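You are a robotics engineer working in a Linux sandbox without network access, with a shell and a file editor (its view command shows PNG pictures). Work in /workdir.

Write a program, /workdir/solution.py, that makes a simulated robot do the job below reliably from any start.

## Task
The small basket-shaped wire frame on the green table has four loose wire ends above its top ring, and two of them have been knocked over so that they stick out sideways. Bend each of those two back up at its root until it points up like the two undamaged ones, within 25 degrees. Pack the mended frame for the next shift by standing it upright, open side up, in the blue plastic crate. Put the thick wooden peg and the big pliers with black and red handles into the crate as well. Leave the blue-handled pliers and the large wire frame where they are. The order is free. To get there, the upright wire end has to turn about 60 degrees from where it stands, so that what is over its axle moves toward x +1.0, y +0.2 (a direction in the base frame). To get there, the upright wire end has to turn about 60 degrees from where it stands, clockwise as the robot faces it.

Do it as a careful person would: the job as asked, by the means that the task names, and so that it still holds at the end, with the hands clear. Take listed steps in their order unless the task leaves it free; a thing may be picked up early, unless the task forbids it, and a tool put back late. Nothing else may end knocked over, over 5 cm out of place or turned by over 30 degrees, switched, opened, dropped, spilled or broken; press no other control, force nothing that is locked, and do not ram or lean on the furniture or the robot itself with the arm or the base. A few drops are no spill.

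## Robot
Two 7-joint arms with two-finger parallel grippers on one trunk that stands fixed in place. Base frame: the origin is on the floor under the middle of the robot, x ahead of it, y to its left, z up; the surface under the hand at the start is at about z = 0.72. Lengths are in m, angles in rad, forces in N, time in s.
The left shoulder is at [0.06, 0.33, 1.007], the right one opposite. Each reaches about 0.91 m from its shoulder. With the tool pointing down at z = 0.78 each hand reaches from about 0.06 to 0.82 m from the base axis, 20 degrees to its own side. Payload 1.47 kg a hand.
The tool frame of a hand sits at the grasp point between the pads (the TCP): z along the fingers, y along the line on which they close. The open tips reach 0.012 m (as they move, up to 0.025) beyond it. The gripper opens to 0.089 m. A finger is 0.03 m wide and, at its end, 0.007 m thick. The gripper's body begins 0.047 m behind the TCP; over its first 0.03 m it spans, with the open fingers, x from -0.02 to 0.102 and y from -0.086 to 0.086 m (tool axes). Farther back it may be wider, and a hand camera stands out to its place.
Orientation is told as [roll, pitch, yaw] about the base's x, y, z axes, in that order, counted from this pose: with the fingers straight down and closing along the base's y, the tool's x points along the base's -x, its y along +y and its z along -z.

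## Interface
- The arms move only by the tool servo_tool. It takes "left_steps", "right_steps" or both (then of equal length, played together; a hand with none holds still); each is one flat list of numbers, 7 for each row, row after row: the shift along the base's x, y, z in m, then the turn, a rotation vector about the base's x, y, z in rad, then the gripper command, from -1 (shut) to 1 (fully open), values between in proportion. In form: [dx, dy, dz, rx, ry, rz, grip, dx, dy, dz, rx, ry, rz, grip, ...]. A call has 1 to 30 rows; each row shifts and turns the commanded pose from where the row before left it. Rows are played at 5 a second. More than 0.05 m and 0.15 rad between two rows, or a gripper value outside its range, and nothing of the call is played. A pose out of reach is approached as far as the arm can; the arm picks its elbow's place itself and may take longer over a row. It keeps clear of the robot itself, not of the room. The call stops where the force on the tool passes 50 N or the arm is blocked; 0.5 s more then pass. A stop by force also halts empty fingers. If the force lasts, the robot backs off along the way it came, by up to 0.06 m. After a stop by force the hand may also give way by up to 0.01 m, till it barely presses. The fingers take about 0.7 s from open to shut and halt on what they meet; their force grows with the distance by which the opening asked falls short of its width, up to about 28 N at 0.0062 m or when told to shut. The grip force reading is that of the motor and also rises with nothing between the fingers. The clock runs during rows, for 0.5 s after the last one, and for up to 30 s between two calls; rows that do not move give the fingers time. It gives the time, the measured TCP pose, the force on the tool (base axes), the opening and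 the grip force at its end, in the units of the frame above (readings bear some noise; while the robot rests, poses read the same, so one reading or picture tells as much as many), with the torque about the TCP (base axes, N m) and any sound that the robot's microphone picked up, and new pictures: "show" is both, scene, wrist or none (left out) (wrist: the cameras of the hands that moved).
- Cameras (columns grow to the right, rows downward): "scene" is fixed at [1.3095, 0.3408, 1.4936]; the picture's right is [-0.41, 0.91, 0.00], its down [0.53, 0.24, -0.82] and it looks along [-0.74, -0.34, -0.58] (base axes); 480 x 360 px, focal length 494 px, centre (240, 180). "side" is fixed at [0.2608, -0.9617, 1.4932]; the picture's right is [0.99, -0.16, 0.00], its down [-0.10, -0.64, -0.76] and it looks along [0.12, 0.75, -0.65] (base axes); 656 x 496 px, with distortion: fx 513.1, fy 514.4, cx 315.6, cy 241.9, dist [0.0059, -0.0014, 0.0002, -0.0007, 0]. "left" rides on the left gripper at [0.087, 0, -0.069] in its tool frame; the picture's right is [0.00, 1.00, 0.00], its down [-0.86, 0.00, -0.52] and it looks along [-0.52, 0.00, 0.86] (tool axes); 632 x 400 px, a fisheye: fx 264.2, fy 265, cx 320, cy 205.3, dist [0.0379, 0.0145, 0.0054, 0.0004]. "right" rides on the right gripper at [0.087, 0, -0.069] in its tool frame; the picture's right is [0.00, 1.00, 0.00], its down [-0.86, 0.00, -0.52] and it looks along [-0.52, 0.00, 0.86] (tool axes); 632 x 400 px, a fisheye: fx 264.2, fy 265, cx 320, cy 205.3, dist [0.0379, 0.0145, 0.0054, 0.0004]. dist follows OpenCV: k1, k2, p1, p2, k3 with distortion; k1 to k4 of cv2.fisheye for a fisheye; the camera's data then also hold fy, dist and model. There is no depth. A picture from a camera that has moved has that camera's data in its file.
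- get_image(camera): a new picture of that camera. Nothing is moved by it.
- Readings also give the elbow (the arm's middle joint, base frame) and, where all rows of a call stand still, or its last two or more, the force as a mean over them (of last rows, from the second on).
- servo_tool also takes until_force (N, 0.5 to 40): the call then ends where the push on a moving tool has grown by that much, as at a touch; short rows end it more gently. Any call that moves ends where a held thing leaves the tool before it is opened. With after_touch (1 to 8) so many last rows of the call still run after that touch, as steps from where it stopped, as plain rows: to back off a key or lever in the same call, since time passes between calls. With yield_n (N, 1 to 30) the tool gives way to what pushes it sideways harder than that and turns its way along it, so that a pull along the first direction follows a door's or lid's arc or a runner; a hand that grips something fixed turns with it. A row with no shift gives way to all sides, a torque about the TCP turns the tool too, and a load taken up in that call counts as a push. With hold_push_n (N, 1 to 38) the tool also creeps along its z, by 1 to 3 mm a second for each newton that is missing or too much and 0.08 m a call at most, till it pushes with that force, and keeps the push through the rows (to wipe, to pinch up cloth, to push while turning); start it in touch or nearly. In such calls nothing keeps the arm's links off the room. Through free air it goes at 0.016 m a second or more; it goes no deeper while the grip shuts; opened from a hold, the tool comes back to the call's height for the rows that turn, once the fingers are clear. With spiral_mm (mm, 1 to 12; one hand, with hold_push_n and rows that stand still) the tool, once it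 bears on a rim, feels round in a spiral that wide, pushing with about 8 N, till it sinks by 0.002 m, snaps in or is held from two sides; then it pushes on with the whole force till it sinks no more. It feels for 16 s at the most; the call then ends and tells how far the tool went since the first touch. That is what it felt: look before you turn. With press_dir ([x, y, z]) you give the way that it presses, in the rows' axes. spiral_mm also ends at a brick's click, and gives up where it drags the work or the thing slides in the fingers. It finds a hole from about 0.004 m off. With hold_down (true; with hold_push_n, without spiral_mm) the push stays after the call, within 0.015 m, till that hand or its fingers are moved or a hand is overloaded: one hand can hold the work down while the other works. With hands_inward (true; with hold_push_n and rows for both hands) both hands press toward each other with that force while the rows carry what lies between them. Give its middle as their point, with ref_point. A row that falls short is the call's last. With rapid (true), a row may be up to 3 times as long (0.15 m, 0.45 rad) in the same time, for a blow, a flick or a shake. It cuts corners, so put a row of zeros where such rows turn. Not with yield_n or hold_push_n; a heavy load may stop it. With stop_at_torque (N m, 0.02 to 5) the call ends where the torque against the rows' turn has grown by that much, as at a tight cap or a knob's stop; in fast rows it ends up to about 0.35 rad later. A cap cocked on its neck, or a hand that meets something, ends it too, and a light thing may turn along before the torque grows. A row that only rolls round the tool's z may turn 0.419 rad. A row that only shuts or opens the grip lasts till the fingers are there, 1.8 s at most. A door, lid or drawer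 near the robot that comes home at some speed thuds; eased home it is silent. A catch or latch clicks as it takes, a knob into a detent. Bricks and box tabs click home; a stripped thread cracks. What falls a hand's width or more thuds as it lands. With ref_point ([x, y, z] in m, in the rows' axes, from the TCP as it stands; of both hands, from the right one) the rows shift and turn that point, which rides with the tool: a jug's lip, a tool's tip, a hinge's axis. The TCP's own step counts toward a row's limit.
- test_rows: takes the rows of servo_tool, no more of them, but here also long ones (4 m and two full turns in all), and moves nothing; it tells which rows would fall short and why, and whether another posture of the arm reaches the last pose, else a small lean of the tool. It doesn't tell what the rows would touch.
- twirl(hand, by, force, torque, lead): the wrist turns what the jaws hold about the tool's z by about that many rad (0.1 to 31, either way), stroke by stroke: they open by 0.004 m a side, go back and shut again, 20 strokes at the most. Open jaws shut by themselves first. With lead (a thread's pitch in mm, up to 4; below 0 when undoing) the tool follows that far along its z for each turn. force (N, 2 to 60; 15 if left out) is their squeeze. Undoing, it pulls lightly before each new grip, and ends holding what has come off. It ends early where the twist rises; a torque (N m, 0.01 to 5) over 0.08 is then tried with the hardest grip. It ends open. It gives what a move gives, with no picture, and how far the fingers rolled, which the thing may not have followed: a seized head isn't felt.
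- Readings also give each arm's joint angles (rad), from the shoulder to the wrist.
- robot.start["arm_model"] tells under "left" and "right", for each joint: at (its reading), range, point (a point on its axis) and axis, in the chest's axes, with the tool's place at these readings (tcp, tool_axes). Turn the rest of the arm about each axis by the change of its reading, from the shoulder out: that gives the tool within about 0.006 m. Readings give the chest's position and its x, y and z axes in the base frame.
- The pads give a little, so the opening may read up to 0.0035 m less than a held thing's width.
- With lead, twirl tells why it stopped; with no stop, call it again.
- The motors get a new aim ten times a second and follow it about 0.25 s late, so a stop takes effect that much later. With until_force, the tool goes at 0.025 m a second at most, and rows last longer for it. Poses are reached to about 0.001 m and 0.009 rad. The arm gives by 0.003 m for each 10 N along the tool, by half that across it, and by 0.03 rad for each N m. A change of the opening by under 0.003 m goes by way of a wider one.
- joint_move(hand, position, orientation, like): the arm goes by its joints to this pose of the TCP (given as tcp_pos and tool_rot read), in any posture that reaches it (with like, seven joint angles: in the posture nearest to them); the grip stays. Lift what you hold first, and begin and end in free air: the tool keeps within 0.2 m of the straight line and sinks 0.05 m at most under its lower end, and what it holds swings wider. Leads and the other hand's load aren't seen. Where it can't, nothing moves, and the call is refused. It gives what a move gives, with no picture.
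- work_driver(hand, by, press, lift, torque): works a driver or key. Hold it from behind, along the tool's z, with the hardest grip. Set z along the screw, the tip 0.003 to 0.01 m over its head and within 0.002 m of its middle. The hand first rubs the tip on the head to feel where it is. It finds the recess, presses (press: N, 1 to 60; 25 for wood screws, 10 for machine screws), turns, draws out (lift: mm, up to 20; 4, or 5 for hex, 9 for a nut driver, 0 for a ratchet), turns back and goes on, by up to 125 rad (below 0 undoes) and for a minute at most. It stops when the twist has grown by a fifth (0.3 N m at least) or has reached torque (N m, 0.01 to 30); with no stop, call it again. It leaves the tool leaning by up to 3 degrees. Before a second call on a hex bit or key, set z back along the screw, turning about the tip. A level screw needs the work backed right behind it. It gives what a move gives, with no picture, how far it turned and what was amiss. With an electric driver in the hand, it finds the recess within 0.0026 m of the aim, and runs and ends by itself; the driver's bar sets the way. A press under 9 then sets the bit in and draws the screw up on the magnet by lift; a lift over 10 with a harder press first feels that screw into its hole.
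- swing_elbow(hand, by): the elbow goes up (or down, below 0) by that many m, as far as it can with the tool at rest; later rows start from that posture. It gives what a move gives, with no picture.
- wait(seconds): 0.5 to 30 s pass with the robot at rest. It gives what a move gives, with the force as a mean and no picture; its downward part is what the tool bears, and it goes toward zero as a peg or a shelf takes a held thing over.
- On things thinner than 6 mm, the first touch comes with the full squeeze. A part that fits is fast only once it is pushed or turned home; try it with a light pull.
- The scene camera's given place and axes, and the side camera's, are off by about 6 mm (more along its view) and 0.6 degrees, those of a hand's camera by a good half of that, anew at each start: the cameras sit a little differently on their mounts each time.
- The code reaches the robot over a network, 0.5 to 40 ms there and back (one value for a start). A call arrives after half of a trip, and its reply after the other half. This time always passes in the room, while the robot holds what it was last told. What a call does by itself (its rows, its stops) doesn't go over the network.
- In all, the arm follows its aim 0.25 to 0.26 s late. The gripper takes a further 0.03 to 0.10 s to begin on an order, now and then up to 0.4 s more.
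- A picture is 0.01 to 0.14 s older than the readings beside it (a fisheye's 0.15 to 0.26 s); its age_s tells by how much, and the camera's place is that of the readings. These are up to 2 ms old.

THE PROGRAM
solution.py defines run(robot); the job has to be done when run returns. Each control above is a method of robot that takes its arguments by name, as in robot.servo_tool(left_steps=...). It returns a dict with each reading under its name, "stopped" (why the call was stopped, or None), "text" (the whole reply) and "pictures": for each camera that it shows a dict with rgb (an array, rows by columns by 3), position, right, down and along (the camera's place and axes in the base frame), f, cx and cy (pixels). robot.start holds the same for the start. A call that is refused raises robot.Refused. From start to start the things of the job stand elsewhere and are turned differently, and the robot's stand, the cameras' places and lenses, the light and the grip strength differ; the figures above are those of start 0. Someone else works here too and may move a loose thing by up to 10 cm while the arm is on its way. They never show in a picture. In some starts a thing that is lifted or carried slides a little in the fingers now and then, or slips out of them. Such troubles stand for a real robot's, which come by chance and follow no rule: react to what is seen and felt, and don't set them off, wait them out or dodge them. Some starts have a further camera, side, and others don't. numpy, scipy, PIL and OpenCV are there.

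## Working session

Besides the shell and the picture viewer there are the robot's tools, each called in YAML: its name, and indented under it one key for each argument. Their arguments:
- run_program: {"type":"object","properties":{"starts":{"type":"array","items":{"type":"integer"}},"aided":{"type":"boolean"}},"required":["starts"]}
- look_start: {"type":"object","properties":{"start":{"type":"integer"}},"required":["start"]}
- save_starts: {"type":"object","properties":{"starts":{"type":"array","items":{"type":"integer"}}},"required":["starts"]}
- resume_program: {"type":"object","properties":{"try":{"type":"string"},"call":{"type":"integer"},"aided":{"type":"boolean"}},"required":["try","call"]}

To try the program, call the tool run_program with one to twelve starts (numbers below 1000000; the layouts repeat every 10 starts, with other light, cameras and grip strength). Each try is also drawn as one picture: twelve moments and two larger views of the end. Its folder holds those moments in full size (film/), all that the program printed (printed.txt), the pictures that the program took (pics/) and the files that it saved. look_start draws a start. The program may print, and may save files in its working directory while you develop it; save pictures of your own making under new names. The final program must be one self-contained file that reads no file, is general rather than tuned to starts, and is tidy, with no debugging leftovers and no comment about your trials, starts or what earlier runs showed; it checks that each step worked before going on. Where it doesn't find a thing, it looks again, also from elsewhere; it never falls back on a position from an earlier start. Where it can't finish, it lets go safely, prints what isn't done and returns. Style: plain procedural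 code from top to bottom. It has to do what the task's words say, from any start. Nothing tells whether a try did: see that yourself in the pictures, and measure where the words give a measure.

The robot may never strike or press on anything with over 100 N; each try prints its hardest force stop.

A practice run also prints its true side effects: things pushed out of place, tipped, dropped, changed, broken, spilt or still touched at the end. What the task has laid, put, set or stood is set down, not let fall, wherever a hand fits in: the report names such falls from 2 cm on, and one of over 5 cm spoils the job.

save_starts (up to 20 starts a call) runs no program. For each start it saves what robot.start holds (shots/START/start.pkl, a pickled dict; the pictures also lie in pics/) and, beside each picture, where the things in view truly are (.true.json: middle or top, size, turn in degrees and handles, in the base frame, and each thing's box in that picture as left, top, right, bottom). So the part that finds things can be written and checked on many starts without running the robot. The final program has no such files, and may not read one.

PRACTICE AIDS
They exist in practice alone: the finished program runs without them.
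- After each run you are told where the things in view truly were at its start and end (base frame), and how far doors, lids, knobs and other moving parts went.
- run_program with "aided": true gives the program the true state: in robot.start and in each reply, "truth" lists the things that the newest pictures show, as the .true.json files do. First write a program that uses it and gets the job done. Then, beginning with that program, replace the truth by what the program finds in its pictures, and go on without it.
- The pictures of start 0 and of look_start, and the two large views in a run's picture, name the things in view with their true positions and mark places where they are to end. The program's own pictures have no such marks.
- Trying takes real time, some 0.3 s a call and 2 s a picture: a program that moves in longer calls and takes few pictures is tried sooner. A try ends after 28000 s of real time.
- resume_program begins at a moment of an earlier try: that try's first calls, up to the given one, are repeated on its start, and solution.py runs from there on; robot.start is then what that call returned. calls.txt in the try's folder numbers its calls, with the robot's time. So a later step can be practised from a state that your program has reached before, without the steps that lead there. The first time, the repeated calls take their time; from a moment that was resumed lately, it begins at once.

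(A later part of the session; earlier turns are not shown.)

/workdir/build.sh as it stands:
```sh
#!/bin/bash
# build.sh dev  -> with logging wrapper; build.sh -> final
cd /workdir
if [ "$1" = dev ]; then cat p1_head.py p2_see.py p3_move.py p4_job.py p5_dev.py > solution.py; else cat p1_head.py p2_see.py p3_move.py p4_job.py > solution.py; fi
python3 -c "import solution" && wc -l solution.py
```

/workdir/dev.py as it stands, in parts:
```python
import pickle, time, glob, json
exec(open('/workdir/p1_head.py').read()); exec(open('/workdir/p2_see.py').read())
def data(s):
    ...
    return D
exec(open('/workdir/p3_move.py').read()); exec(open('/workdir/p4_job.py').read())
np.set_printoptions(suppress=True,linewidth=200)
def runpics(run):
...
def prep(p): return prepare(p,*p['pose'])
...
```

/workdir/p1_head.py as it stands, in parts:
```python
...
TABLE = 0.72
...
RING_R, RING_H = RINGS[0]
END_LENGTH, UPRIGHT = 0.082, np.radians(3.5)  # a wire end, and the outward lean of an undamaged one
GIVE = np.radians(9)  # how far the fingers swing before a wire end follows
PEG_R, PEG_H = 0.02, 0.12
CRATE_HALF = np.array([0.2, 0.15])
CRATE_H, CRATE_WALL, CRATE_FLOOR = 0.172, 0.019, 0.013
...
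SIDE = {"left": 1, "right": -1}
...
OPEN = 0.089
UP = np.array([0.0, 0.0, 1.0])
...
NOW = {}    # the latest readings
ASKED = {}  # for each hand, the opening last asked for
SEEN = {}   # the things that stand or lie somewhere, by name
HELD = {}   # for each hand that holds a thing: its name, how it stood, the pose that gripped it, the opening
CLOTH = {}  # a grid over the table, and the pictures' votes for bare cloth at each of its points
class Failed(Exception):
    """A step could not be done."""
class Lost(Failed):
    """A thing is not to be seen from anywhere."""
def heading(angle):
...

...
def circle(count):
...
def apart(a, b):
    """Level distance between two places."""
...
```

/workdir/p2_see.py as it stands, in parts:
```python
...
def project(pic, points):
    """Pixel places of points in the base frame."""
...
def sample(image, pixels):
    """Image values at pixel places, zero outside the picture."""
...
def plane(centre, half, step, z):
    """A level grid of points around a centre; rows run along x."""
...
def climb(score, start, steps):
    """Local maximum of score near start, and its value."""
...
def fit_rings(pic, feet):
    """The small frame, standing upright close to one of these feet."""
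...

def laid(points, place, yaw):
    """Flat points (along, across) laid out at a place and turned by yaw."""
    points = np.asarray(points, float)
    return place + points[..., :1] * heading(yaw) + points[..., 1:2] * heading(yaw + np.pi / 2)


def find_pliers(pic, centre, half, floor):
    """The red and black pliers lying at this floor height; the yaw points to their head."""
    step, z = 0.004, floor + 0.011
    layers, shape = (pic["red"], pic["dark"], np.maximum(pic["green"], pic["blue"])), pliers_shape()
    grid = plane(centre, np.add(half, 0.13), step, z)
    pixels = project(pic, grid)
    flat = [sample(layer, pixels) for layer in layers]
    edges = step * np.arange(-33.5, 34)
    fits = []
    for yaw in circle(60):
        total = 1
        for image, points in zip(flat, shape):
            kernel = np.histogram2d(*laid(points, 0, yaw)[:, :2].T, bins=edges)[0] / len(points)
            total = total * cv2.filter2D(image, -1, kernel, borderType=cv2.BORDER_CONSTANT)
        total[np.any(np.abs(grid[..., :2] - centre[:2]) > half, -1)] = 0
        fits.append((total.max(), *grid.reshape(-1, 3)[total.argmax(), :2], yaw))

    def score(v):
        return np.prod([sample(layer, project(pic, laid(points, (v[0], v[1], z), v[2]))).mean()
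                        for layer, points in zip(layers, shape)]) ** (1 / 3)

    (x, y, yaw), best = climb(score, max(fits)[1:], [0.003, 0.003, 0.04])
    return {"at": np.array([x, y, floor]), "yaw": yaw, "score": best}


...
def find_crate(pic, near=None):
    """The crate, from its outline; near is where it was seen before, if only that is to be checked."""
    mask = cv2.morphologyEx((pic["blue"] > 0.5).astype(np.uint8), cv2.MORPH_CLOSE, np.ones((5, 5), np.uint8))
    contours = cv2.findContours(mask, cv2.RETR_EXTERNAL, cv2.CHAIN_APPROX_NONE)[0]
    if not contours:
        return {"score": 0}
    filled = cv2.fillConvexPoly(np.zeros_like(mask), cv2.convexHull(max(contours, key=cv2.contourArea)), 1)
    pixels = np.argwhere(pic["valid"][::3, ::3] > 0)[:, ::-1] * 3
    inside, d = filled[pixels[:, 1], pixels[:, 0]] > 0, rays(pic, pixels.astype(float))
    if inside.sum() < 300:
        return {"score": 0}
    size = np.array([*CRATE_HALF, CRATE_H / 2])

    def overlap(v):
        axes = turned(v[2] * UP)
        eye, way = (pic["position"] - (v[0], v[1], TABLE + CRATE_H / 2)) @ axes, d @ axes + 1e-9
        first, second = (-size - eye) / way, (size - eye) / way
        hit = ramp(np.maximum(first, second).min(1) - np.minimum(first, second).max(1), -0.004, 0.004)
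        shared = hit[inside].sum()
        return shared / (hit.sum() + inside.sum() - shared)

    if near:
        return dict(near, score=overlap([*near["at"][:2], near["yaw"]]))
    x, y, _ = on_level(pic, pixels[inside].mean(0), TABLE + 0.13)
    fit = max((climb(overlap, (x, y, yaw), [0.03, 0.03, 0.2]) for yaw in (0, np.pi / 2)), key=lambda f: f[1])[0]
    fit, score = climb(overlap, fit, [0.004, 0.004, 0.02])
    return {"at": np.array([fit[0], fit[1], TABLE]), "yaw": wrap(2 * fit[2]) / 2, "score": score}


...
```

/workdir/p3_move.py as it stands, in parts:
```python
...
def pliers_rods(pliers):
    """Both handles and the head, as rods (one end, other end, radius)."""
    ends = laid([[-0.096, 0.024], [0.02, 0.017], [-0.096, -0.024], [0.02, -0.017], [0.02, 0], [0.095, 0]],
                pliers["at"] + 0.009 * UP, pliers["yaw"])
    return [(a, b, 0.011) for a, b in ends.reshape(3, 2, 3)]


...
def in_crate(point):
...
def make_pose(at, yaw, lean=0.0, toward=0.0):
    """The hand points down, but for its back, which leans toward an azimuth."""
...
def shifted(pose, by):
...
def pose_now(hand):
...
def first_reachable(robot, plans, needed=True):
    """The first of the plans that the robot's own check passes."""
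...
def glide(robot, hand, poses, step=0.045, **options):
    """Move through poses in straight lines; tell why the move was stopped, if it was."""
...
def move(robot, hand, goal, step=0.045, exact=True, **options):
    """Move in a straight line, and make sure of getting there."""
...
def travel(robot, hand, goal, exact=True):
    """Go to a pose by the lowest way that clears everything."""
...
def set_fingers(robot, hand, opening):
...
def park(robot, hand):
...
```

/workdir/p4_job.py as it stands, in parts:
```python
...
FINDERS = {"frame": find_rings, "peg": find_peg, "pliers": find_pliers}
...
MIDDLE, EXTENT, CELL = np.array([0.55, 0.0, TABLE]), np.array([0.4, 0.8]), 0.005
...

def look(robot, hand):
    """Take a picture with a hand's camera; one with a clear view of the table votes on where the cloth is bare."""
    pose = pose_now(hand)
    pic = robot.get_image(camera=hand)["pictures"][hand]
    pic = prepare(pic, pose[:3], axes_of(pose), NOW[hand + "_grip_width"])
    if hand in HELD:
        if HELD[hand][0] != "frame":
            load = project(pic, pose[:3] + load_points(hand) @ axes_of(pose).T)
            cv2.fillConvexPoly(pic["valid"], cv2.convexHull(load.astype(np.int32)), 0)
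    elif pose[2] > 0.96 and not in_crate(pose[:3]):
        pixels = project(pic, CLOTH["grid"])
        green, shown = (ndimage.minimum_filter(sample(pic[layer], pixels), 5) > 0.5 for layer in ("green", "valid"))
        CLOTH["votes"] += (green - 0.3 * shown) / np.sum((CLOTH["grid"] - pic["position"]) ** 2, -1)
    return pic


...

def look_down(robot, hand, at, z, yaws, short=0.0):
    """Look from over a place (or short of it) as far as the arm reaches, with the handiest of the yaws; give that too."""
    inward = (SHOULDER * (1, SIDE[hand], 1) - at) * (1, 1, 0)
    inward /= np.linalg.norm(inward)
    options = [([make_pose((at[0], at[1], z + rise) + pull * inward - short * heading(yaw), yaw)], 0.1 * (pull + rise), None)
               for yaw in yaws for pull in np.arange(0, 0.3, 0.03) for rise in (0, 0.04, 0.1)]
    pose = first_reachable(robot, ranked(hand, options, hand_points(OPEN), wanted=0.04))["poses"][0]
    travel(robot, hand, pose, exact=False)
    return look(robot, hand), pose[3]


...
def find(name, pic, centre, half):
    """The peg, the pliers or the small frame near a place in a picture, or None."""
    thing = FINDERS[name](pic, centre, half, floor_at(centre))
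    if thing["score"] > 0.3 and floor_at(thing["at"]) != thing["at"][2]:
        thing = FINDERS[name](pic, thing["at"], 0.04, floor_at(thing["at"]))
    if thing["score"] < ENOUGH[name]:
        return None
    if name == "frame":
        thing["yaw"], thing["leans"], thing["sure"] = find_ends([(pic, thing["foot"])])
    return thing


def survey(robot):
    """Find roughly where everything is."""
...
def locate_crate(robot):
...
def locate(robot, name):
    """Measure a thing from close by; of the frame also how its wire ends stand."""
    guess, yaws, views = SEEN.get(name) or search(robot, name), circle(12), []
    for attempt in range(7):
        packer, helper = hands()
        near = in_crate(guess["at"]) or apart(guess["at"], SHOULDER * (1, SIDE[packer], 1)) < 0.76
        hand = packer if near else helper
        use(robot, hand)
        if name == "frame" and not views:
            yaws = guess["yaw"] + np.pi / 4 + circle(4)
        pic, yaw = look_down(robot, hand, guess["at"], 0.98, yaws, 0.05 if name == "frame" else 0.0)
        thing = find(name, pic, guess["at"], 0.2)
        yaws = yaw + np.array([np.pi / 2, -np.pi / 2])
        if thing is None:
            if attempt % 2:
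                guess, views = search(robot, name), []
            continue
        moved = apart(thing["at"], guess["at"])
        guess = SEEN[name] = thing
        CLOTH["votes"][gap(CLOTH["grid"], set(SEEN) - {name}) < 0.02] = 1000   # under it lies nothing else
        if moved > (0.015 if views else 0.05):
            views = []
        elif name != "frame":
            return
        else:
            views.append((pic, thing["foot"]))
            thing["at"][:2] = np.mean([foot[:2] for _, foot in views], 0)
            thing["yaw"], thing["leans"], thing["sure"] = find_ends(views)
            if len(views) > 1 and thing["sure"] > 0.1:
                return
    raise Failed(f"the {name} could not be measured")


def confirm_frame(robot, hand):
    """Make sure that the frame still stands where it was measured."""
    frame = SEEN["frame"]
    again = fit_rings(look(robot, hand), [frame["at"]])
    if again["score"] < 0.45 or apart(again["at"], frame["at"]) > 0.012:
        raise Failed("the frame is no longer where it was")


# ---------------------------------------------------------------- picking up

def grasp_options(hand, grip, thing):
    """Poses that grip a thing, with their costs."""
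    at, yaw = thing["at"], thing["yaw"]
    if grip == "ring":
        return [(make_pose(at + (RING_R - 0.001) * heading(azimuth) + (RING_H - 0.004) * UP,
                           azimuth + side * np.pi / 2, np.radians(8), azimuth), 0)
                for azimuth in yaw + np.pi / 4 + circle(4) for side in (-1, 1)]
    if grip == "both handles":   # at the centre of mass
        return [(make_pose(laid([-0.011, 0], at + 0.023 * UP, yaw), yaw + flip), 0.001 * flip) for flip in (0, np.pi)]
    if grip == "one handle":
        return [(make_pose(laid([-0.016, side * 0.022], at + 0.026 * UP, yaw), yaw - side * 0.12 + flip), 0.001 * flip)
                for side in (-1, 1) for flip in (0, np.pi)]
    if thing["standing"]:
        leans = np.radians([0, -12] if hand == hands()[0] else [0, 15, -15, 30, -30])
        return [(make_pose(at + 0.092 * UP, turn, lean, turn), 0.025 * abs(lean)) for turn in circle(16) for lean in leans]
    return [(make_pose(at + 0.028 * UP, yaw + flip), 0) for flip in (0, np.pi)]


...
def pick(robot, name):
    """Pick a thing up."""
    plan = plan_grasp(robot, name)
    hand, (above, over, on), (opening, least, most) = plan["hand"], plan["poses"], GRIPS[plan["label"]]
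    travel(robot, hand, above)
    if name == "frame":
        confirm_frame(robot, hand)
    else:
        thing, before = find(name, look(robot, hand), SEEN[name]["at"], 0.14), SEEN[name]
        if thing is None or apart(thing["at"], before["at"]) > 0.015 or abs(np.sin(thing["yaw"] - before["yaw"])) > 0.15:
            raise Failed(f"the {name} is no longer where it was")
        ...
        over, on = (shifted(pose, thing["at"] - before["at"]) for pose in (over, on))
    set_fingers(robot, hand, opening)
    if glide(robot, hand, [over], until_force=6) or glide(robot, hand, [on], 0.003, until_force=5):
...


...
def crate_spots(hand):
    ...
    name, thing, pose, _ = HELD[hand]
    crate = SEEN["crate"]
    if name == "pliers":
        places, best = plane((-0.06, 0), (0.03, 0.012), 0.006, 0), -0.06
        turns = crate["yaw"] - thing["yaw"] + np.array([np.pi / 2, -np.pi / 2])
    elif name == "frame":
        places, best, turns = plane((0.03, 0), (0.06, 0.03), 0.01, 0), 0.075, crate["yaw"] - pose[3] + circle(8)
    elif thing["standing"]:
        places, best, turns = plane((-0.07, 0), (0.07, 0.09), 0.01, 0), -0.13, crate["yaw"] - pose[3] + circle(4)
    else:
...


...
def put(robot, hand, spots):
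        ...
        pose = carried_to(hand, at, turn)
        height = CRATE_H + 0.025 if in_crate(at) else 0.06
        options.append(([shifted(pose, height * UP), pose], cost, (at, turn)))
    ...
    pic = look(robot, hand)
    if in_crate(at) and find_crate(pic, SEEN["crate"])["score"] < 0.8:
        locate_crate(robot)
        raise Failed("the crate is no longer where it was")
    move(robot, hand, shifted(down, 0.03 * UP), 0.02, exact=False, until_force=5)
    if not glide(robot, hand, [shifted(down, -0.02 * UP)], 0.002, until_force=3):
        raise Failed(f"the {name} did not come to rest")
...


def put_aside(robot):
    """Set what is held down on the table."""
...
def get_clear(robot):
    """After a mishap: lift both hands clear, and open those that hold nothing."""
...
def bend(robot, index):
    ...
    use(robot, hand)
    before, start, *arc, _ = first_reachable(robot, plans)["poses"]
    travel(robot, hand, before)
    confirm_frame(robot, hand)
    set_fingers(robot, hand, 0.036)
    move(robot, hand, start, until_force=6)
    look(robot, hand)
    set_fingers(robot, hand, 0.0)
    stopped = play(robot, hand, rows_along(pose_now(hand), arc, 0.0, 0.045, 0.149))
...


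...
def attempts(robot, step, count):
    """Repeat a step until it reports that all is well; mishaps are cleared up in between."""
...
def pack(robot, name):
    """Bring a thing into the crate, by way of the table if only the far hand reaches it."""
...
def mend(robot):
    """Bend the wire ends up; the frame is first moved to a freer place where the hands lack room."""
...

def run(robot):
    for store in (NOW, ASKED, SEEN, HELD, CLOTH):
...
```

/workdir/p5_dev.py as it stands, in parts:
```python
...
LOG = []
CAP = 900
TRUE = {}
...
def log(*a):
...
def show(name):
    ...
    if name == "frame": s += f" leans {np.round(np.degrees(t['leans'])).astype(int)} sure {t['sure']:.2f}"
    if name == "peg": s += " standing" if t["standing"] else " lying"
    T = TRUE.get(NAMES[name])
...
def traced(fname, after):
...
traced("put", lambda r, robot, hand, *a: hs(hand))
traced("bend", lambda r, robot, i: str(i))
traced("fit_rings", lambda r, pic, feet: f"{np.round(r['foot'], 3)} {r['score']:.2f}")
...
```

View /workdir/v/m.png

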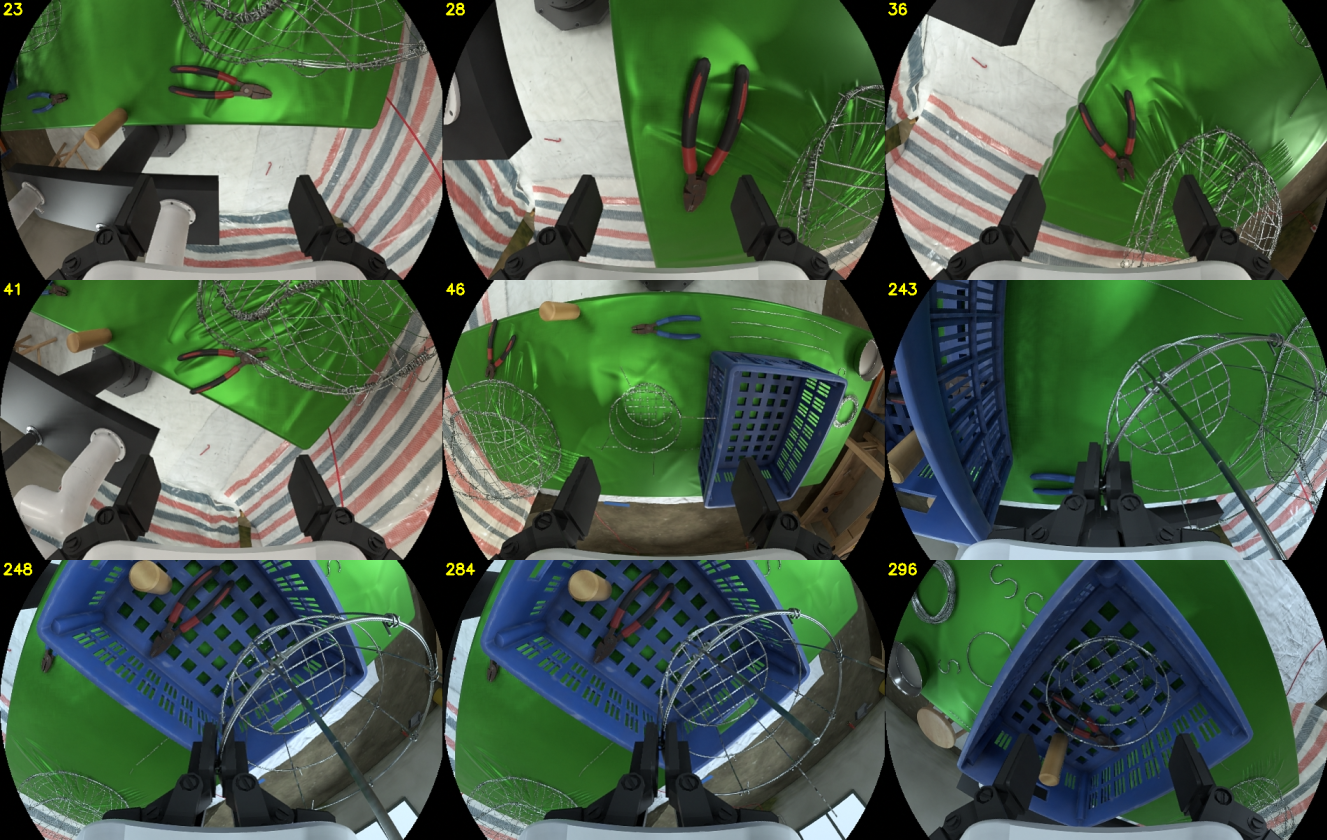

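```bash
cd /workdir && cat > t14.py <<'E'
exec(open('/workdir/dev.py').read())
Q=runpics('011_start3')
for n,p in Q.items():
    if p['held']:
        h=list(p['held'])[0]; nm={'frame':'small started','peg':'mandrel','pliers':'combination'}[p['held'][h][0]]
        print(n,nm,[(np.round((np.array(t['centre'])-p['pose'][0])@p['pose'][1],3),t['tilt']) for t in p['truth'] if nm in t['name']],p['pose'][2])
P=runpics('011_start10')
for n in (23,28,36):
    p=P[n]; print([t for t in p['truth'] if 'pliers' in t['name'] and 'blue' not in t['name']], p['seen']['pliers'])
for n in (248,254,284):
    q=prep(Q[n]); mask = cv2.morphologyEx((q["blue"] > 0.5).astype(np.uint8), cv2.MORPH_CLOSE, np.ones((5, 5), np.uint8))
    print(sorted([cv2.contourArea(c) for c in cv2.findContours(mask, cv2.RETR_EXTERNAL, cv2.CHAIN_APPROX_NONE)[0]])[::-1][:6])
E
python3 t14.py
```

```text
40 combination [(array([ 0.023, -0.01 ,  0.018]), 0)] 0.0176
45 combination [(array([ 0.023, -0.01 ,  0.018]), 0)] 0.0176
68 combination [(array([-0.017, -0.009,  0.016]), 0)] 0.0617
73 combination [(array([-0.017, -0.009,  0.019]), 4)] 0.0617
100 mandrel [(array([0.003, 0.   , 0.033]), 1)] 0.0396
103 mandrel [(array([ 0.003, -0.   ,  0.033]), 0)] 0.0396
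128 mandrel [(array([-0.002,  0.   ,  0.03 ]), 0)] 0.0395
133 mandrel [(array([-0.002,  0.001,  0.03 ]), 0)] 0.0395
159 small started [(array([ 0.001, -0.081,  0.054]), 4)] 0.005
162 small started [(array([ 0.   , -0.081,  0.055]), 5)] 0.005
243 small started [(array([0.003, 0.081, 0.053]), 4)] 0.0051
248 small started [(array([0.002, 0.081, 0.053]), 4)] 0.0051
251 small started [(array([0.001, 0.081, 0.057]), 4)] 0.0051
254 small started [(array([-0.   ,  0.082,  0.064]), 5)] 0.0051
257 small started [(array([-0.001,  0.081,  0.063]), 3)] 0.0051
260 small started [(array([-0.001,  0.081,  0.063]), 5)] 0.0051
263 small started [(array([-0.001,  0.082,  0.063]), 4)] 0.0051
266 small started [(array([-0.001,  0.082,  0.063]), 5)] 0.0051
269 small started [(array([-0.001,  0.081,  0.063]), 3)] 0.0051
272 small started [(array([-0.   ,  0.081,  0.069]), 5)] 0.0059
275 small started [(array([-0.   ,  0.081,  0.069]), 3)] 0.0059
278 small started [(array([0.   , 0.081, 0.069]), 5)] 0.0059
281 small started [(array([-0.001,  0.077,  0.08 ]), 8)] 0.0059
284 small started [(array([-0.001,  0.077,  0.08 ]), 2)] 0.0059
[{'name': 'combination pliers', 'centre': [0.423, -0.469, 0.728], 'size': [0.21, 0.048, 0.019], 'yaw': -98.0, 'tilt': 0, 'foot_top_z': [0.719, 0.738]}, {'name': 'pliers handle', 'centre': [0.451, -0.459, 0.728], 'moves': 'turns', 'axis': [0.0, 0.0, -1.0], 'pivot': [0.425, -0.521, 0.728], 'now': 1.0, 'shut_open': [0.0, 32.0]}] {'at': array([ 0.42869276, -0.47494447,  0.72      ]), 'yaw': np.float64(4.555149466752987), 'score': np.float64(0.822238028049469)}
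[{'name': 'combination pliers', 'centre': [0.423, -0.469, 0.728], 'size': [0.21, 0.048, 0.019], 'yaw': -98.0, 'tilt': 0, 'foot_top_z': [0.719, 0.738]}, {'name': 'pliers handle', 'centre': [0.451, -0.459, 0.728], 'moves': 'turns', 'axis': [0.0, 0.0, -1.0], 'pivot': [0.425, -0.521, 0.728], 'now': 1.0, 'shut_open': [0.0, 32.0]}] {'at': array([ 0.43414587, -0.46838344,  0.72      ]), 'yaw': np.float64(4.540533735026833), 'score': np.float64(0.8275096416473389)}
[{'name': 'combination pliers', 'centre': [0.43, -0.546, 0.728], 'size': [0.21, 0.048, 0.019], 'yaw': -34.0, 'tilt': 0, 'foot_top_z': [0.719, 0.738]}, {'name': 'pliers handle', 'centre': [0.451, -0.505, 0.728], 'moves': 'turns', 'axis': [0.0, 0.0, -1.0], 'pivot': [0.478, -0.567, 0.728], 'now': 19.4, 'shut_open': [0.0, 32.0]}] {'at': array([ 0.43199256, -0.47074583,  0.72      ]), 'yaw': np.float64(4.568455250734671), 'score': np.float64(0.9238231778144836)}
[70232.5, 17236.5, 58.0, 0.0]
[70903.0, 20315.0, 0.5, 0.5, 0.0, 0.0]
[92767.0, 0.0, 0.0, 0.0]
```

```bash
cd /workdir
python3 - <<'E'
def sub(f,a,b,c=1):
    s=open(f).read(); assert s.count(a)>=1,(f,a); open(f,'w').write(s.replace(a,b) if c==0 else s.replace(a,b,c))
sub('p1_head.py','PEG_R, PEG_H','PIVOT = 0.052  # from the middle of the pliers to their joint\nPEG_R, PEG_H')
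sub('p2_see.py','''def laid(points''','''def opened(points, spread):
    """Where points of the shut pliers go when these open by an angle."""
    u, v = np.moveaxis(np.subtract(points, (PIVOT, 0)), -1, 0)
    a = np.sign(u * v) * spread / 2
    return np.stack([PIVOT + u * np.cos(a) - v * np.sin(a), u * np.sin(a) + v * np.cos(a)], -1)


def laid(points''')
sub('p2_see.py','''    for yaw in circle(60):
        total = 1
        for image, points in zip(flat, shape):
            kernel = np.histogram2d(*laid(points, 0, yaw)[:, :2].T, bins=edges)[0] / len(points)
''','''    for yaw, spread in itertools.product(circle(60), (0, 0.17, 0.34, 0.5)):
        total = 1
        for image, points in zip(flat, shape):
            kernel = np.histogram2d(*laid(opened(points, spread), 0, yaw)[:, :2].T, bins=edges)[0] / len(points)
''')
sub('p2_see.py','[total.argmax(), :2], yaw))','[total.argmax(), :2], yaw, spread))')
sub('p2_see.py','''        return np.prod([sample(layer, project(pic, laid(points, (v[0], v[1], z), v[2]))).mean()
''','''        return np.prod([sample(layer, project(pic, laid(opened(points, v[3]), (v[0], v[1], z), v[2]))).mean()
''')
sub('p2_see.py','''    (x, y, yaw), best = climb(score, max(fits)[1:], [0.003, 0.003, 0.04])
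    return {"at": np.array([x, y, floor]), "yaw": yaw, "score": best}''','''    (x, y, yaw, spread), best = climb(score, max(fits)[1:], [0.003, 0.003, 0.04, 0.05])
    return {"at": np.array([x, y, floor]), "yaw": yaw, "spread": max(spread, 0), "score": best}''')
sub('p2_see.py','''    filled = cv2.fillConvexPoly(np.zeros_like(mask), cv2.convexHull(max(contours, key=cv2.contourArea)), 1)
''','''    least = (0.05 if near else 1) * max(map(cv2.contourArea, contours))   # a wire held in front may cut it up
    hull = cv2.convexHull(np.vstack([contour for contour in contours if cv2.contourArea(contour) >= least]))
    filled = cv2.fillConvexPoly(np.zeros_like(mask), hull, 1)
''')
sub('p3_move.py','''    ends = laid([[-0.096, 0.024], [0.02, 0.017], [-0.096, -0.024], [0.02, -0.017], [0.02, 0], [0.095, 0]],
                pliers["at"] + 0.009 * UP, pliers["yaw"])
''','''    ends = [[-0.096, 0.024], [0.02, 0.017], [-0.096, -0.024], [0.02, -0.017], [0.02, 0], [0.095, 0]]
    ends = laid(opened(ends, pliers["spread"]), pliers["at"] + 0.009 * UP, pliers["yaw"])
''')
sub('p4_job.py','''        return [(make_pose(at + (RING_R - 0.001) * heading(azimuth) + (RING_H - 0.004) * UP,''','''        return [(make_pose(at + (RING_R - 0.002) * heading(azimuth) + (RING_H - 0.013) * UP,''')
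sub('p4_job.py','''        return [(make_pose(laid([-0.011, 0], at + 0.023 * UP, yaw), yaw + flip), 0.001 * flip) for flip in (0, np.pi)]
    if grip == "one handle":
        return [(make_pose(laid([-0.016, side * 0.022], at + 0.026 * UP, yaw), yaw - side * 0.12 + flip), 0.001 * flip)
                for side in (-1, 1) for flip in (0, np.pi)]
''','''        return [(make_pose(laid([-0.011, 0], at + 0.023 * UP, yaw), yaw + flip), 0.001 * flip)
                for flip in (0, np.pi) if thing["spread"] < 0.08]
    if grip == "one handle":
        leans = [(0, 0)] + [(0.2, toward) for toward in yaw + circle(8)]
        return [(make_pose(laid(opened([-0.016, side * 0.022], thing["spread"]), at + (0.026 + 0.01 * lean) * UP, yaw),
                           yaw - side * (0.12 + thing["spread"] / 2) + flip, lean, toward), 0.001 * flip + 0.03 * lean)
                for side in (-1, 1) for flip in (0, np.pi) for lean, toward in leans]
''')
sub('p4_job.py','''    if in_crate(at) and find_crate(pic, SEEN["crate"])["score"] < 0.8:
        locate_crate(robot)
        raise Failed("the crate is no longer where it was")
    move(robot, hand, shifted(down, 0.03 * UP), 0.02, exact=False, until_force=5)
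''','''    crate = SEEN["crate"]
    if in_crate(at) and find_crate(pic, crate)["score"] < 0.8:
        locate_crate(robot)
        if apart(crate["at"], SEEN["crate"]["at"]) > 0.018 or abs(crate["yaw"] - SEEN["crate"]["yaw"]) > 0.08:
            raise Failed("the crate is no longer where it was")
        travel(robot, hand, above)
    move(robot, hand, shifted(down, 0.042 * UP), 0.02, exact=False, until_force=5)
''')
sub('p4_job.py','height = CRATE_H + 0.025 if in_crate(at) else 0.06','height = CRATE_H + 0.04 if in_crate(at) else 0.06')
sub('p4_job.py','''def look_down(robot, hand, at, z, yaws, short=0.0):
    """Look from over a place (or short of it) as far as the arm reaches, with the handiest of the yaws; give that too."""
''','''def look_down(robot, hand, at, z, yaws, short=0.0):
    """Look from over a place (or short of it), as far as the arm reaches; give the picture and the yaw chosen."""
''')
sub('p4_job.py','''0.98, yaws, 0.05 if name == "frame" else 0.0)''','''0.98, yaws, 0.05 * (name == "frame" or attempt % 2))''')
sub('p4_job.py','''    raise Failed(f"the {name} could not be measured")''','''    raise Lost(f"the {name} could not be measured")''')
sub('p4_job.py','''            if attempt % 2:
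                guess, views''','''            if attempt % 3 == 2:
                guess, views''')
s=open('p4_job.py').read()
s=s[:s.index('def run(robot):')]+'''def still_to_do(robot):
    """Look into the crate, and list what is not as it should be."""
    undone = []
    for name in ("pliers", "peg", "frame"):
        if not attempts(robot, lambda: locate(robot, name) or True, 2) or not in_crate(SEEN[name]["at"]):
            undone.append(name)
    if "frame" not in SEEN or np.abs(SEEN["frame"]["leans"] - UPRIGHT).max() > np.radians(20):
        undone.append("wire ends")
    return undone


def let_go(robot):
    """Leave both hands empty and clear of everything."""
    attempts(robot, lambda: put_aside(robot) or True, 3)
    with contextlib.suppress(Failed, robot.Refused):
        for hand in list(HELD):
            glide(robot, hand, [shifted(pose_now(hand), (TABLE - pose_now(hand)[2]) * UP)], 0.005, until_force=3)
            HELD.pop(hand)
            set_fingers(robot, hand, min(NOW[hand + "_grip_width"] + 0.02, OPEN))
            get_clear(robot)
        for hand in SIDE:
            park(robot, hand)


def run(robot):
    for store in (NOW, ASKED, SEEN, HELD, CLOTH):
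        store.clear()
    NOW.update(robot.start)
    ASKED.update(left=OPEN, right=OPEN)
    CLOTH["grid"] = plane(MIDDLE, EXTENT, CELL, TABLE)
    CLOTH["votes"] = np.zeros(CLOTH["grid"].shape[:2])
    undone = ["pliers", "peg", "wire ends", "frame"]
    attempts(robot, lambda: survey(robot), 2)
    for _ in range(2 if "crate" in SEEN else 0):
        for name in ("pliers", "peg"):
            if name in undone:
                pack(robot, name)
        if "wire ends" in undone:
            mend(robot)
        if "wire ends" in undone or "frame" in undone:
            pack(robot, "frame")
        undone = still_to_do(robot)
        if not undone:
            break
    let_go(robot)
    for name in undone:
        print("Not done:", "the wire ends do not all stand up" if name == "wire ends" else f"packing the {name}")
'''
open('p4_job.py','w').write(s)
sub('p5_dev.py','''    if name == "peg": s +=''','''    if name == "pliers": s += f" spread {np.degrees(t['spread']):.0f}"
    if name == "peg": s +=''')
E
cat > t14.py <<'E'
exec(open('/workdir/dev.py').read())
P=runpics('011_start10')
for n in (3,6,23,28,36,41,46,50,53):
    p=P[n]; q=prep(p); t=time.time(); far=n in(3,6,46)
    f=find_pliers(q,MIDDLE if far else np.array([.43,-.5,.72]),EXTENT if far else .2,TABLE); print(n,np.round(f['at'],3),np.degrees([f['yaw'],f['spread']]).round(),round(f['score'],2),round(time.time()-t,1))
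Q=runpics('011_start3')
for n in (73,133,248,254,284): print(n,find_crate(prep(Q[n]),Q[n]['seen']['crate'])['score'], [round(find_crate(prep(Q[n]),dict(Q[n]['seen']['crate'],at=Q[n]['seen']['crate']['at']+.04*heading(a)))['score'],2) for a in circle(4)])
for s in range(20,30):
    D=data(s); out=[]
    for p in D['pics']:
        if p['tag']=='pliers' or p is D['pics'][0]:
            f=find_pliers(p,np.array([.35,-.45,.72]),.25,TABLE); out.append((round(np.degrees(f['spread'])),round(f['score'],2)))
    print(s,out)
E
python3 t14.py
```

```text
3 [ 0.429 -0.475  0.72 ] [261.   0.] 0.82 4.3
6 [ 0.437 -0.47   0.72 ] [261.   1.] 0.81 4.4
23 [ 0.434 -0.468  0.72 ] [260.   1.] 0.83 1.3
28 [ 0.432 -0.471  0.72 ] [262.   0.] 0.92 1.3
36 [ 0.44  -0.533  0.72 ] [316.  18.] 0.87 1.3
41 [ 0.439 -0.531  0.72 ] [316.  20.] 0.73 1.3
46 [ 0.437 -0.534  0.72 ] [316.  18.] 0.76 4.4
50 [ 0.446 -0.533  0.72 ] [316.  19.] 0.77 1.3
53 [ 0.439 -0.531  0.72 ] [316.  20.] 0.73 1.3
73 0.9641984020925339 [np.float64(0.86), np.float64(0.97), np.float64(0.91), np.float64(0.86)]
133 0.9441717388811124 [np.float64(0.84), np.float64(0.84), np.float64(0.9), np.float64(0.76)]
248 0.9664006961371964 [np.float64(0.87), np.float64(0.85), np.float64(0.92), np.float64(0.83)]
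254 0.9434942214644613 [np.float64(0.91), np.float64(0.81), np.float64(0.87), np.float64(0.83)]
284 0.9768242556036061 [np.float64(0.9), np.float64(0.84), np.float64(0.9), np.float64(0.85)]
20 [(1, np.float64(0.83)), (0, np.float64(0.89)), (0, np.float64(0.93))]
21 [(1, np.float64(0.84)), (0, np.float64(0.89)), (0, np.float64(0.9))]
22 [(1, np.float64(0.81)), (0, np.float64(0.9)), (0, np.float64(0.93))]
23 [(1, np.float64(0.84)), (0, np.float64(0.89)), (0, np.float64(0.91))]
24 [(2, np.float64(0.73)), (0, np.float64(0.84)), (0, np.float64(0.88))]
25 [(1, np.float64(0.77)), (0, np.float64(0.85)), (0, np.float64(0.92))]
26 [(0, np.float64(0.74)), (0, np.float64(0.88)), (0, np.float64(0.9))]
27 [(0, np.float64(0.83)), (0, np.float64(0.89)), (0, np.float64(0.9))]
28 [(0, np.float64(0.82)), (0, np.float64(0.88)), (0, np.float64(0.9))]
29 [(1, np.float64(0.84)), (1, np.float64(0.9)), (0, np.float64(0.9))]
```

```bash
cd /workdir && sed -i 's/find_crate(pic, crate)\["score"\] < 0.8:/find_crate(pic, crate)["score"] < 0.92:/' p4_job.py && cat > t14.py <<'E'
exec(open('/workdir/dev.py').read())
Q=runpics('011_start3')
for n,p in Q.items():
    if p['held'] or p['pose'][0][2]>0.9: continue
    q=prep(p); S=p['seen']; name=min((k for k in FINDERS if k in S),key=lambda k:apart(S[k]['at'],p['pose'][0]))
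    if name=='frame':
        r=[fit_rings(q,[S[name]['at']+d]) for d in (0,.03*heading(0),.03*heading(2),.03*heading(4))]
    else: r=[FINDERS[name](q,S[name]['at'],.05,TABLE)]
    print(n,name,np.round(p['pose'][0],3),p['pose'][2],[(round(float(x['score']),2),np.round((x.get('at',0)-S[name]['at'])[:2],3)) for x in r])
E
python3 t14.py; grep -E "set_fingers 0.000" runs/011_start3/log.txt | cut -c1-120; grep fit_rings runs/011_start3/log.txt | cut -c1-60 | tr '\n' ' '
```

```text
32 pliers [ 0.281 -0.54   0.838] 0.0887 [(0.86, array([-0.004,  0.007]))]
36 pliers [ 0.278 -0.532  0.745] 0.0359 [(0.6, array([0., 0.]))]
60 pliers [ 0.377 -0.239  0.831] 0.0888 [(0.87, array([-0.01,  0.01]))]
64 pliers [ 0.371 -0.228  0.744] 0.0801 [(0.66, array([ 0.001, -0.001]))]
96 peg [ 0.572 -0.232  0.813] 0.0755 [(0.76, array([-0.001,  0.   ]))]
124 peg [ 0.472 -0.179  0.81 ] 0.0749 [(0.7, array([0.001, 0.001]))]
155 frame [0.469 0.046 0.816] 0.0401 [(0.83, array([ 0.001, -0.005])), (0.08, array([0.025, 0.003])), (0.0, array([-0.027,  0.018])), (0.02, array([-0.022, -0.029]))]
178 frame [0.421 0.046 0.898] 0.089 [(0.88, array([0.004, 0.001])), (0.1, array([ 0.036, -0.013])), (0.03, array([-0.028,  0.039])), (0.06, array([-0.01 , -0.014]))]
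181 frame [0.455 0.021 0.837] 0.036 [(0.82, array([0.002, 0.   ])), (0.11, array([ 0.037, -0.003])), (0.09, array([-0.007,  0.022])), (0.13, array([-0.015, -0.013]))]
204 frame [ 0.457 -0.182  0.895] 0.0886 [(0.83, array([0.007, 0.006])), (0.03, array([0.037, 0.017])), (0.1, array([-0.002,  0.029])), (0.09, array([-0.016, -0.03 ]))]
207 frame [ 0.483 -0.145  0.837] 0.036 [(0.76, array([0.009, 0.006])), (0.12, array([0.034, 0.003])), (0.09, array([-0.015,  0.043])), (0.05, array([-0.014, -0.032]))]
239 frame [0.539 0.041 0.818] 0.0397 [(0.9, array([0.003, 0.   ])), (0.03, array([ 0.025, -0.002])), (0.06, array([-0.008,  0.021])), (0.03, array([-0.013, -0.014]))]
[61] #37 set_fingers 0.000 right w 0.0176 gf 28.1 F [0.2, -1.1, 0.0] M [0.0, -0.02, 0.03] (0.0s)
[110] #65 set_fingers 0.000 left w 0.0617 gf 27.8 F [1.9, 1.4, 2.3] M [0.03, -0.01, -0.04] (0.0s)
[162] #97 set_fingers 0.000 right w 0.0396 gf 28.2 F [0.1, -0.4, 0.7] M [0.01, 0.01, 0.0] (0.0s)
[201] #125 set_fingers 0.000 left w 0.0395 gf 27.9 F [0.9, -0.8, -0.1] M [0.0, 0.03, 0.01] (0.0s)
[254] #156 set_fingers 0.000 left w 0.005 gf 26.6 F [-0.6, -0.4, -0.1] M [0.04, 0.04, 0.02] (0.0s)
[286] #182 set_fingers 0.000 right w 0.0021 gf 23.9 F [-0.3, 0.7, 0.0] M [0.08, -0.03, 0.03] (0.0s)
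[338] #208 set_fingers 0.000 right w 0.0019 gf 24.2 F [0.4, 0.5, -0.1] M [0.0, 0.04, 0.03] (0.0s)
[391] #240 set_fingers 0.000 left w 0.0051 gf 25.8 F [0.5, 0.6, -0.2] M [0.08, 0.04, -0.04] (0.0s)
[5] #3 fit_rings [ 0.536 -0.007  0.716] 0.92 (0.1s) [22] #13 fit_rings [ 0.542 -0.005  0.718] 0.93 (0.1s) [26] #16 fit_rings [0.544 0.002 0.718] 0.93 (0.1s) [230] #145 fit_rings [0.545 0.001 0.719] 0.93 (0.1s) [234] #148 fit_rings [0.539 0.002 0.72 ] 0.91 (0.1s) [246] #151 fit_rings [ 0.541 -0.006  0.719] 0.95 (0.0s) [269] #171 fit_rings [ 0.558 -0.044  0.718] 0.95 (0.1s) [273] #174 fit_rings [ 0.551 -0.047  0.718] 0.93 (0.1s) [280] #178 fit_rings [ 0.558 -0.045  0.72 ] 0.88 (0.0s) [306] #194 fit_rings [ 0.551 -0.049  0.718] 0.92 (0.0s) [316] #198 fit_rings [ 0.548 -0.043  0.718] 0.94 (0.0s) [332] #204 fit_rings [ 0.557 -0.04   0.719] 0.83 (0.0s) [359] #219 fit_rings [ 0.553 -0.049  0.719] 0.91 (0.1s) [369] #223 fit_rings [ 0.549 -0.044  0.718] 0.94 (0.0s) [373] #226 fit_rings [ 0.555 -0.042  0.719] 0.94 (0.0s) [376] #229 fit_rings [ 0.55  -0.044  0.717] 0.92 (0.1s) [380] #232 fit_rings [ 0.555 -0.041  0.718] 0.95 (0.1s) [382] #235 fit_rings [ 0.556 -0.042  0.718] 0.94 (0.0s) [449] #293 fit_rings [0.644 0.327 0.732] 0.83 (0.0s) [452] #296 fit_rings [0.646 0.333 0.731] 0.75 (0.0s) 
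```

```bash
cd /workdir && python3 - <<'E'
def sub(f,a,b,c=1):
    s=open(f).read(); assert s.count(a)>=1,(f,a); open(f,'w').write(s.replace(a,b) if c==0 else s.replace(a,b,c))
s=open('p4_job.py').read()
a=s.index('def confirm_frame'); b=s.index('# ---------------------------------------------------------------- picking up')
s=s[:a]+'''def confirm(robot, hand, name):
    """Make sure that a thing still is where it was measured; give the small shift that this picture suggests."""
    thing = SEEN[name]
    again = FINDERS[name](look(robot, hand), thing["at"], 0.04, thing["at"][2])
    if (again["score"] < 0.4 or apart(again["at"], thing["at"]) > 0.02
            or abs(np.sin(again.get("yaw", thing["yaw"]) - thing["yaw"])) > 0.15):
        raise Failed(f"the {name} is no longer where it was")
    shift = (again["at"] - thing["at"]) * (0.5 if name == "frame" else 1.0)
    thing["at"] = thing["at"] + shift
    return shift


'''+s[b:]
a=s.index('''    if name == "frame":
        confirm_frame(robot, hand)'''); b=s.index('    set_fingers(robot, hand, opening)')
s=s[:a]+'''    shift = confirm(robot, hand, name)
    over, on = shifted(over, shift), shifted(on, shift)
'''+s[b:]
open('p4_job.py','w').write(s)
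sub('p4_job.py','''    look(robot, hand)
    width = set''','''    if name != "peg":
        confirm(robot, hand, name)
    width = set''')
sub('p4_job.py','''    before, start, *arc, _ = first_reachable(robot, plans)["poses"]
    travel(robot, hand, before)
    confirm_frame(robot, hand)
    set_fingers(robot, hand, 0.036)
    move(robot, hand, start, until_force=6)
    look(robot, hand)
''','''    before, *arc, _ = first_reachable(robot, plans)["poses"]
    travel(robot, hand, before)
    start, *arc = shifted(np.array(arc), confirm(robot, hand, "frame"))
    set_fingers(robot, hand, 0.036)
    move(robot, hand, start, until_force=6)
    confirm(robot, hand, "frame")
''')
sub('p5_dev.py','''traced("bend",''','''traced("confirm", lambda r, robot, h, name: f"{name} {np.round(r[:2], 3)} sc {LAST[0]:.2f}")
LAST = [0]
def keep(f):
    def g(*a):
        r = f(*a); LAST[0] = r["score"]; return r
    return g
for k_ in FINDERS: FINDERS[k_] = keep(FINDERS[k_])
traced("bend",''')
sub('p5_dev.py','CAP = 900','CAP = 700')
E
cat > lg.sh <<'E'
#!/bin/bash
# lg.sh RUN [extra exclude regex]
grep -v -E "fit_rings|first_reachable|set_fingers|survey frame|joint_move|find_crate .* [0-9.]+  \(${2:+|$2}" /workdir/runs/$1/log.txt | sed -e 's/ ([0-9.]*s)$//' -e 's/stopped in row//' -e 's/the force on the tool//' -e 's/changed by as much as was asked;*/touch/' -e "s/'[a-z]*_ft_force'/F/" -e "s/, '[a-z]*_grip_force'/ g/" -e 's/ 0.72 \]/]/' -e 's/  */ /g' -e 's/np.float64//g' -e 's/ tilt 0$//' | cut -c1-${W:-170}
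E
./build.sh dev
```

```text
1263 solution.py
```

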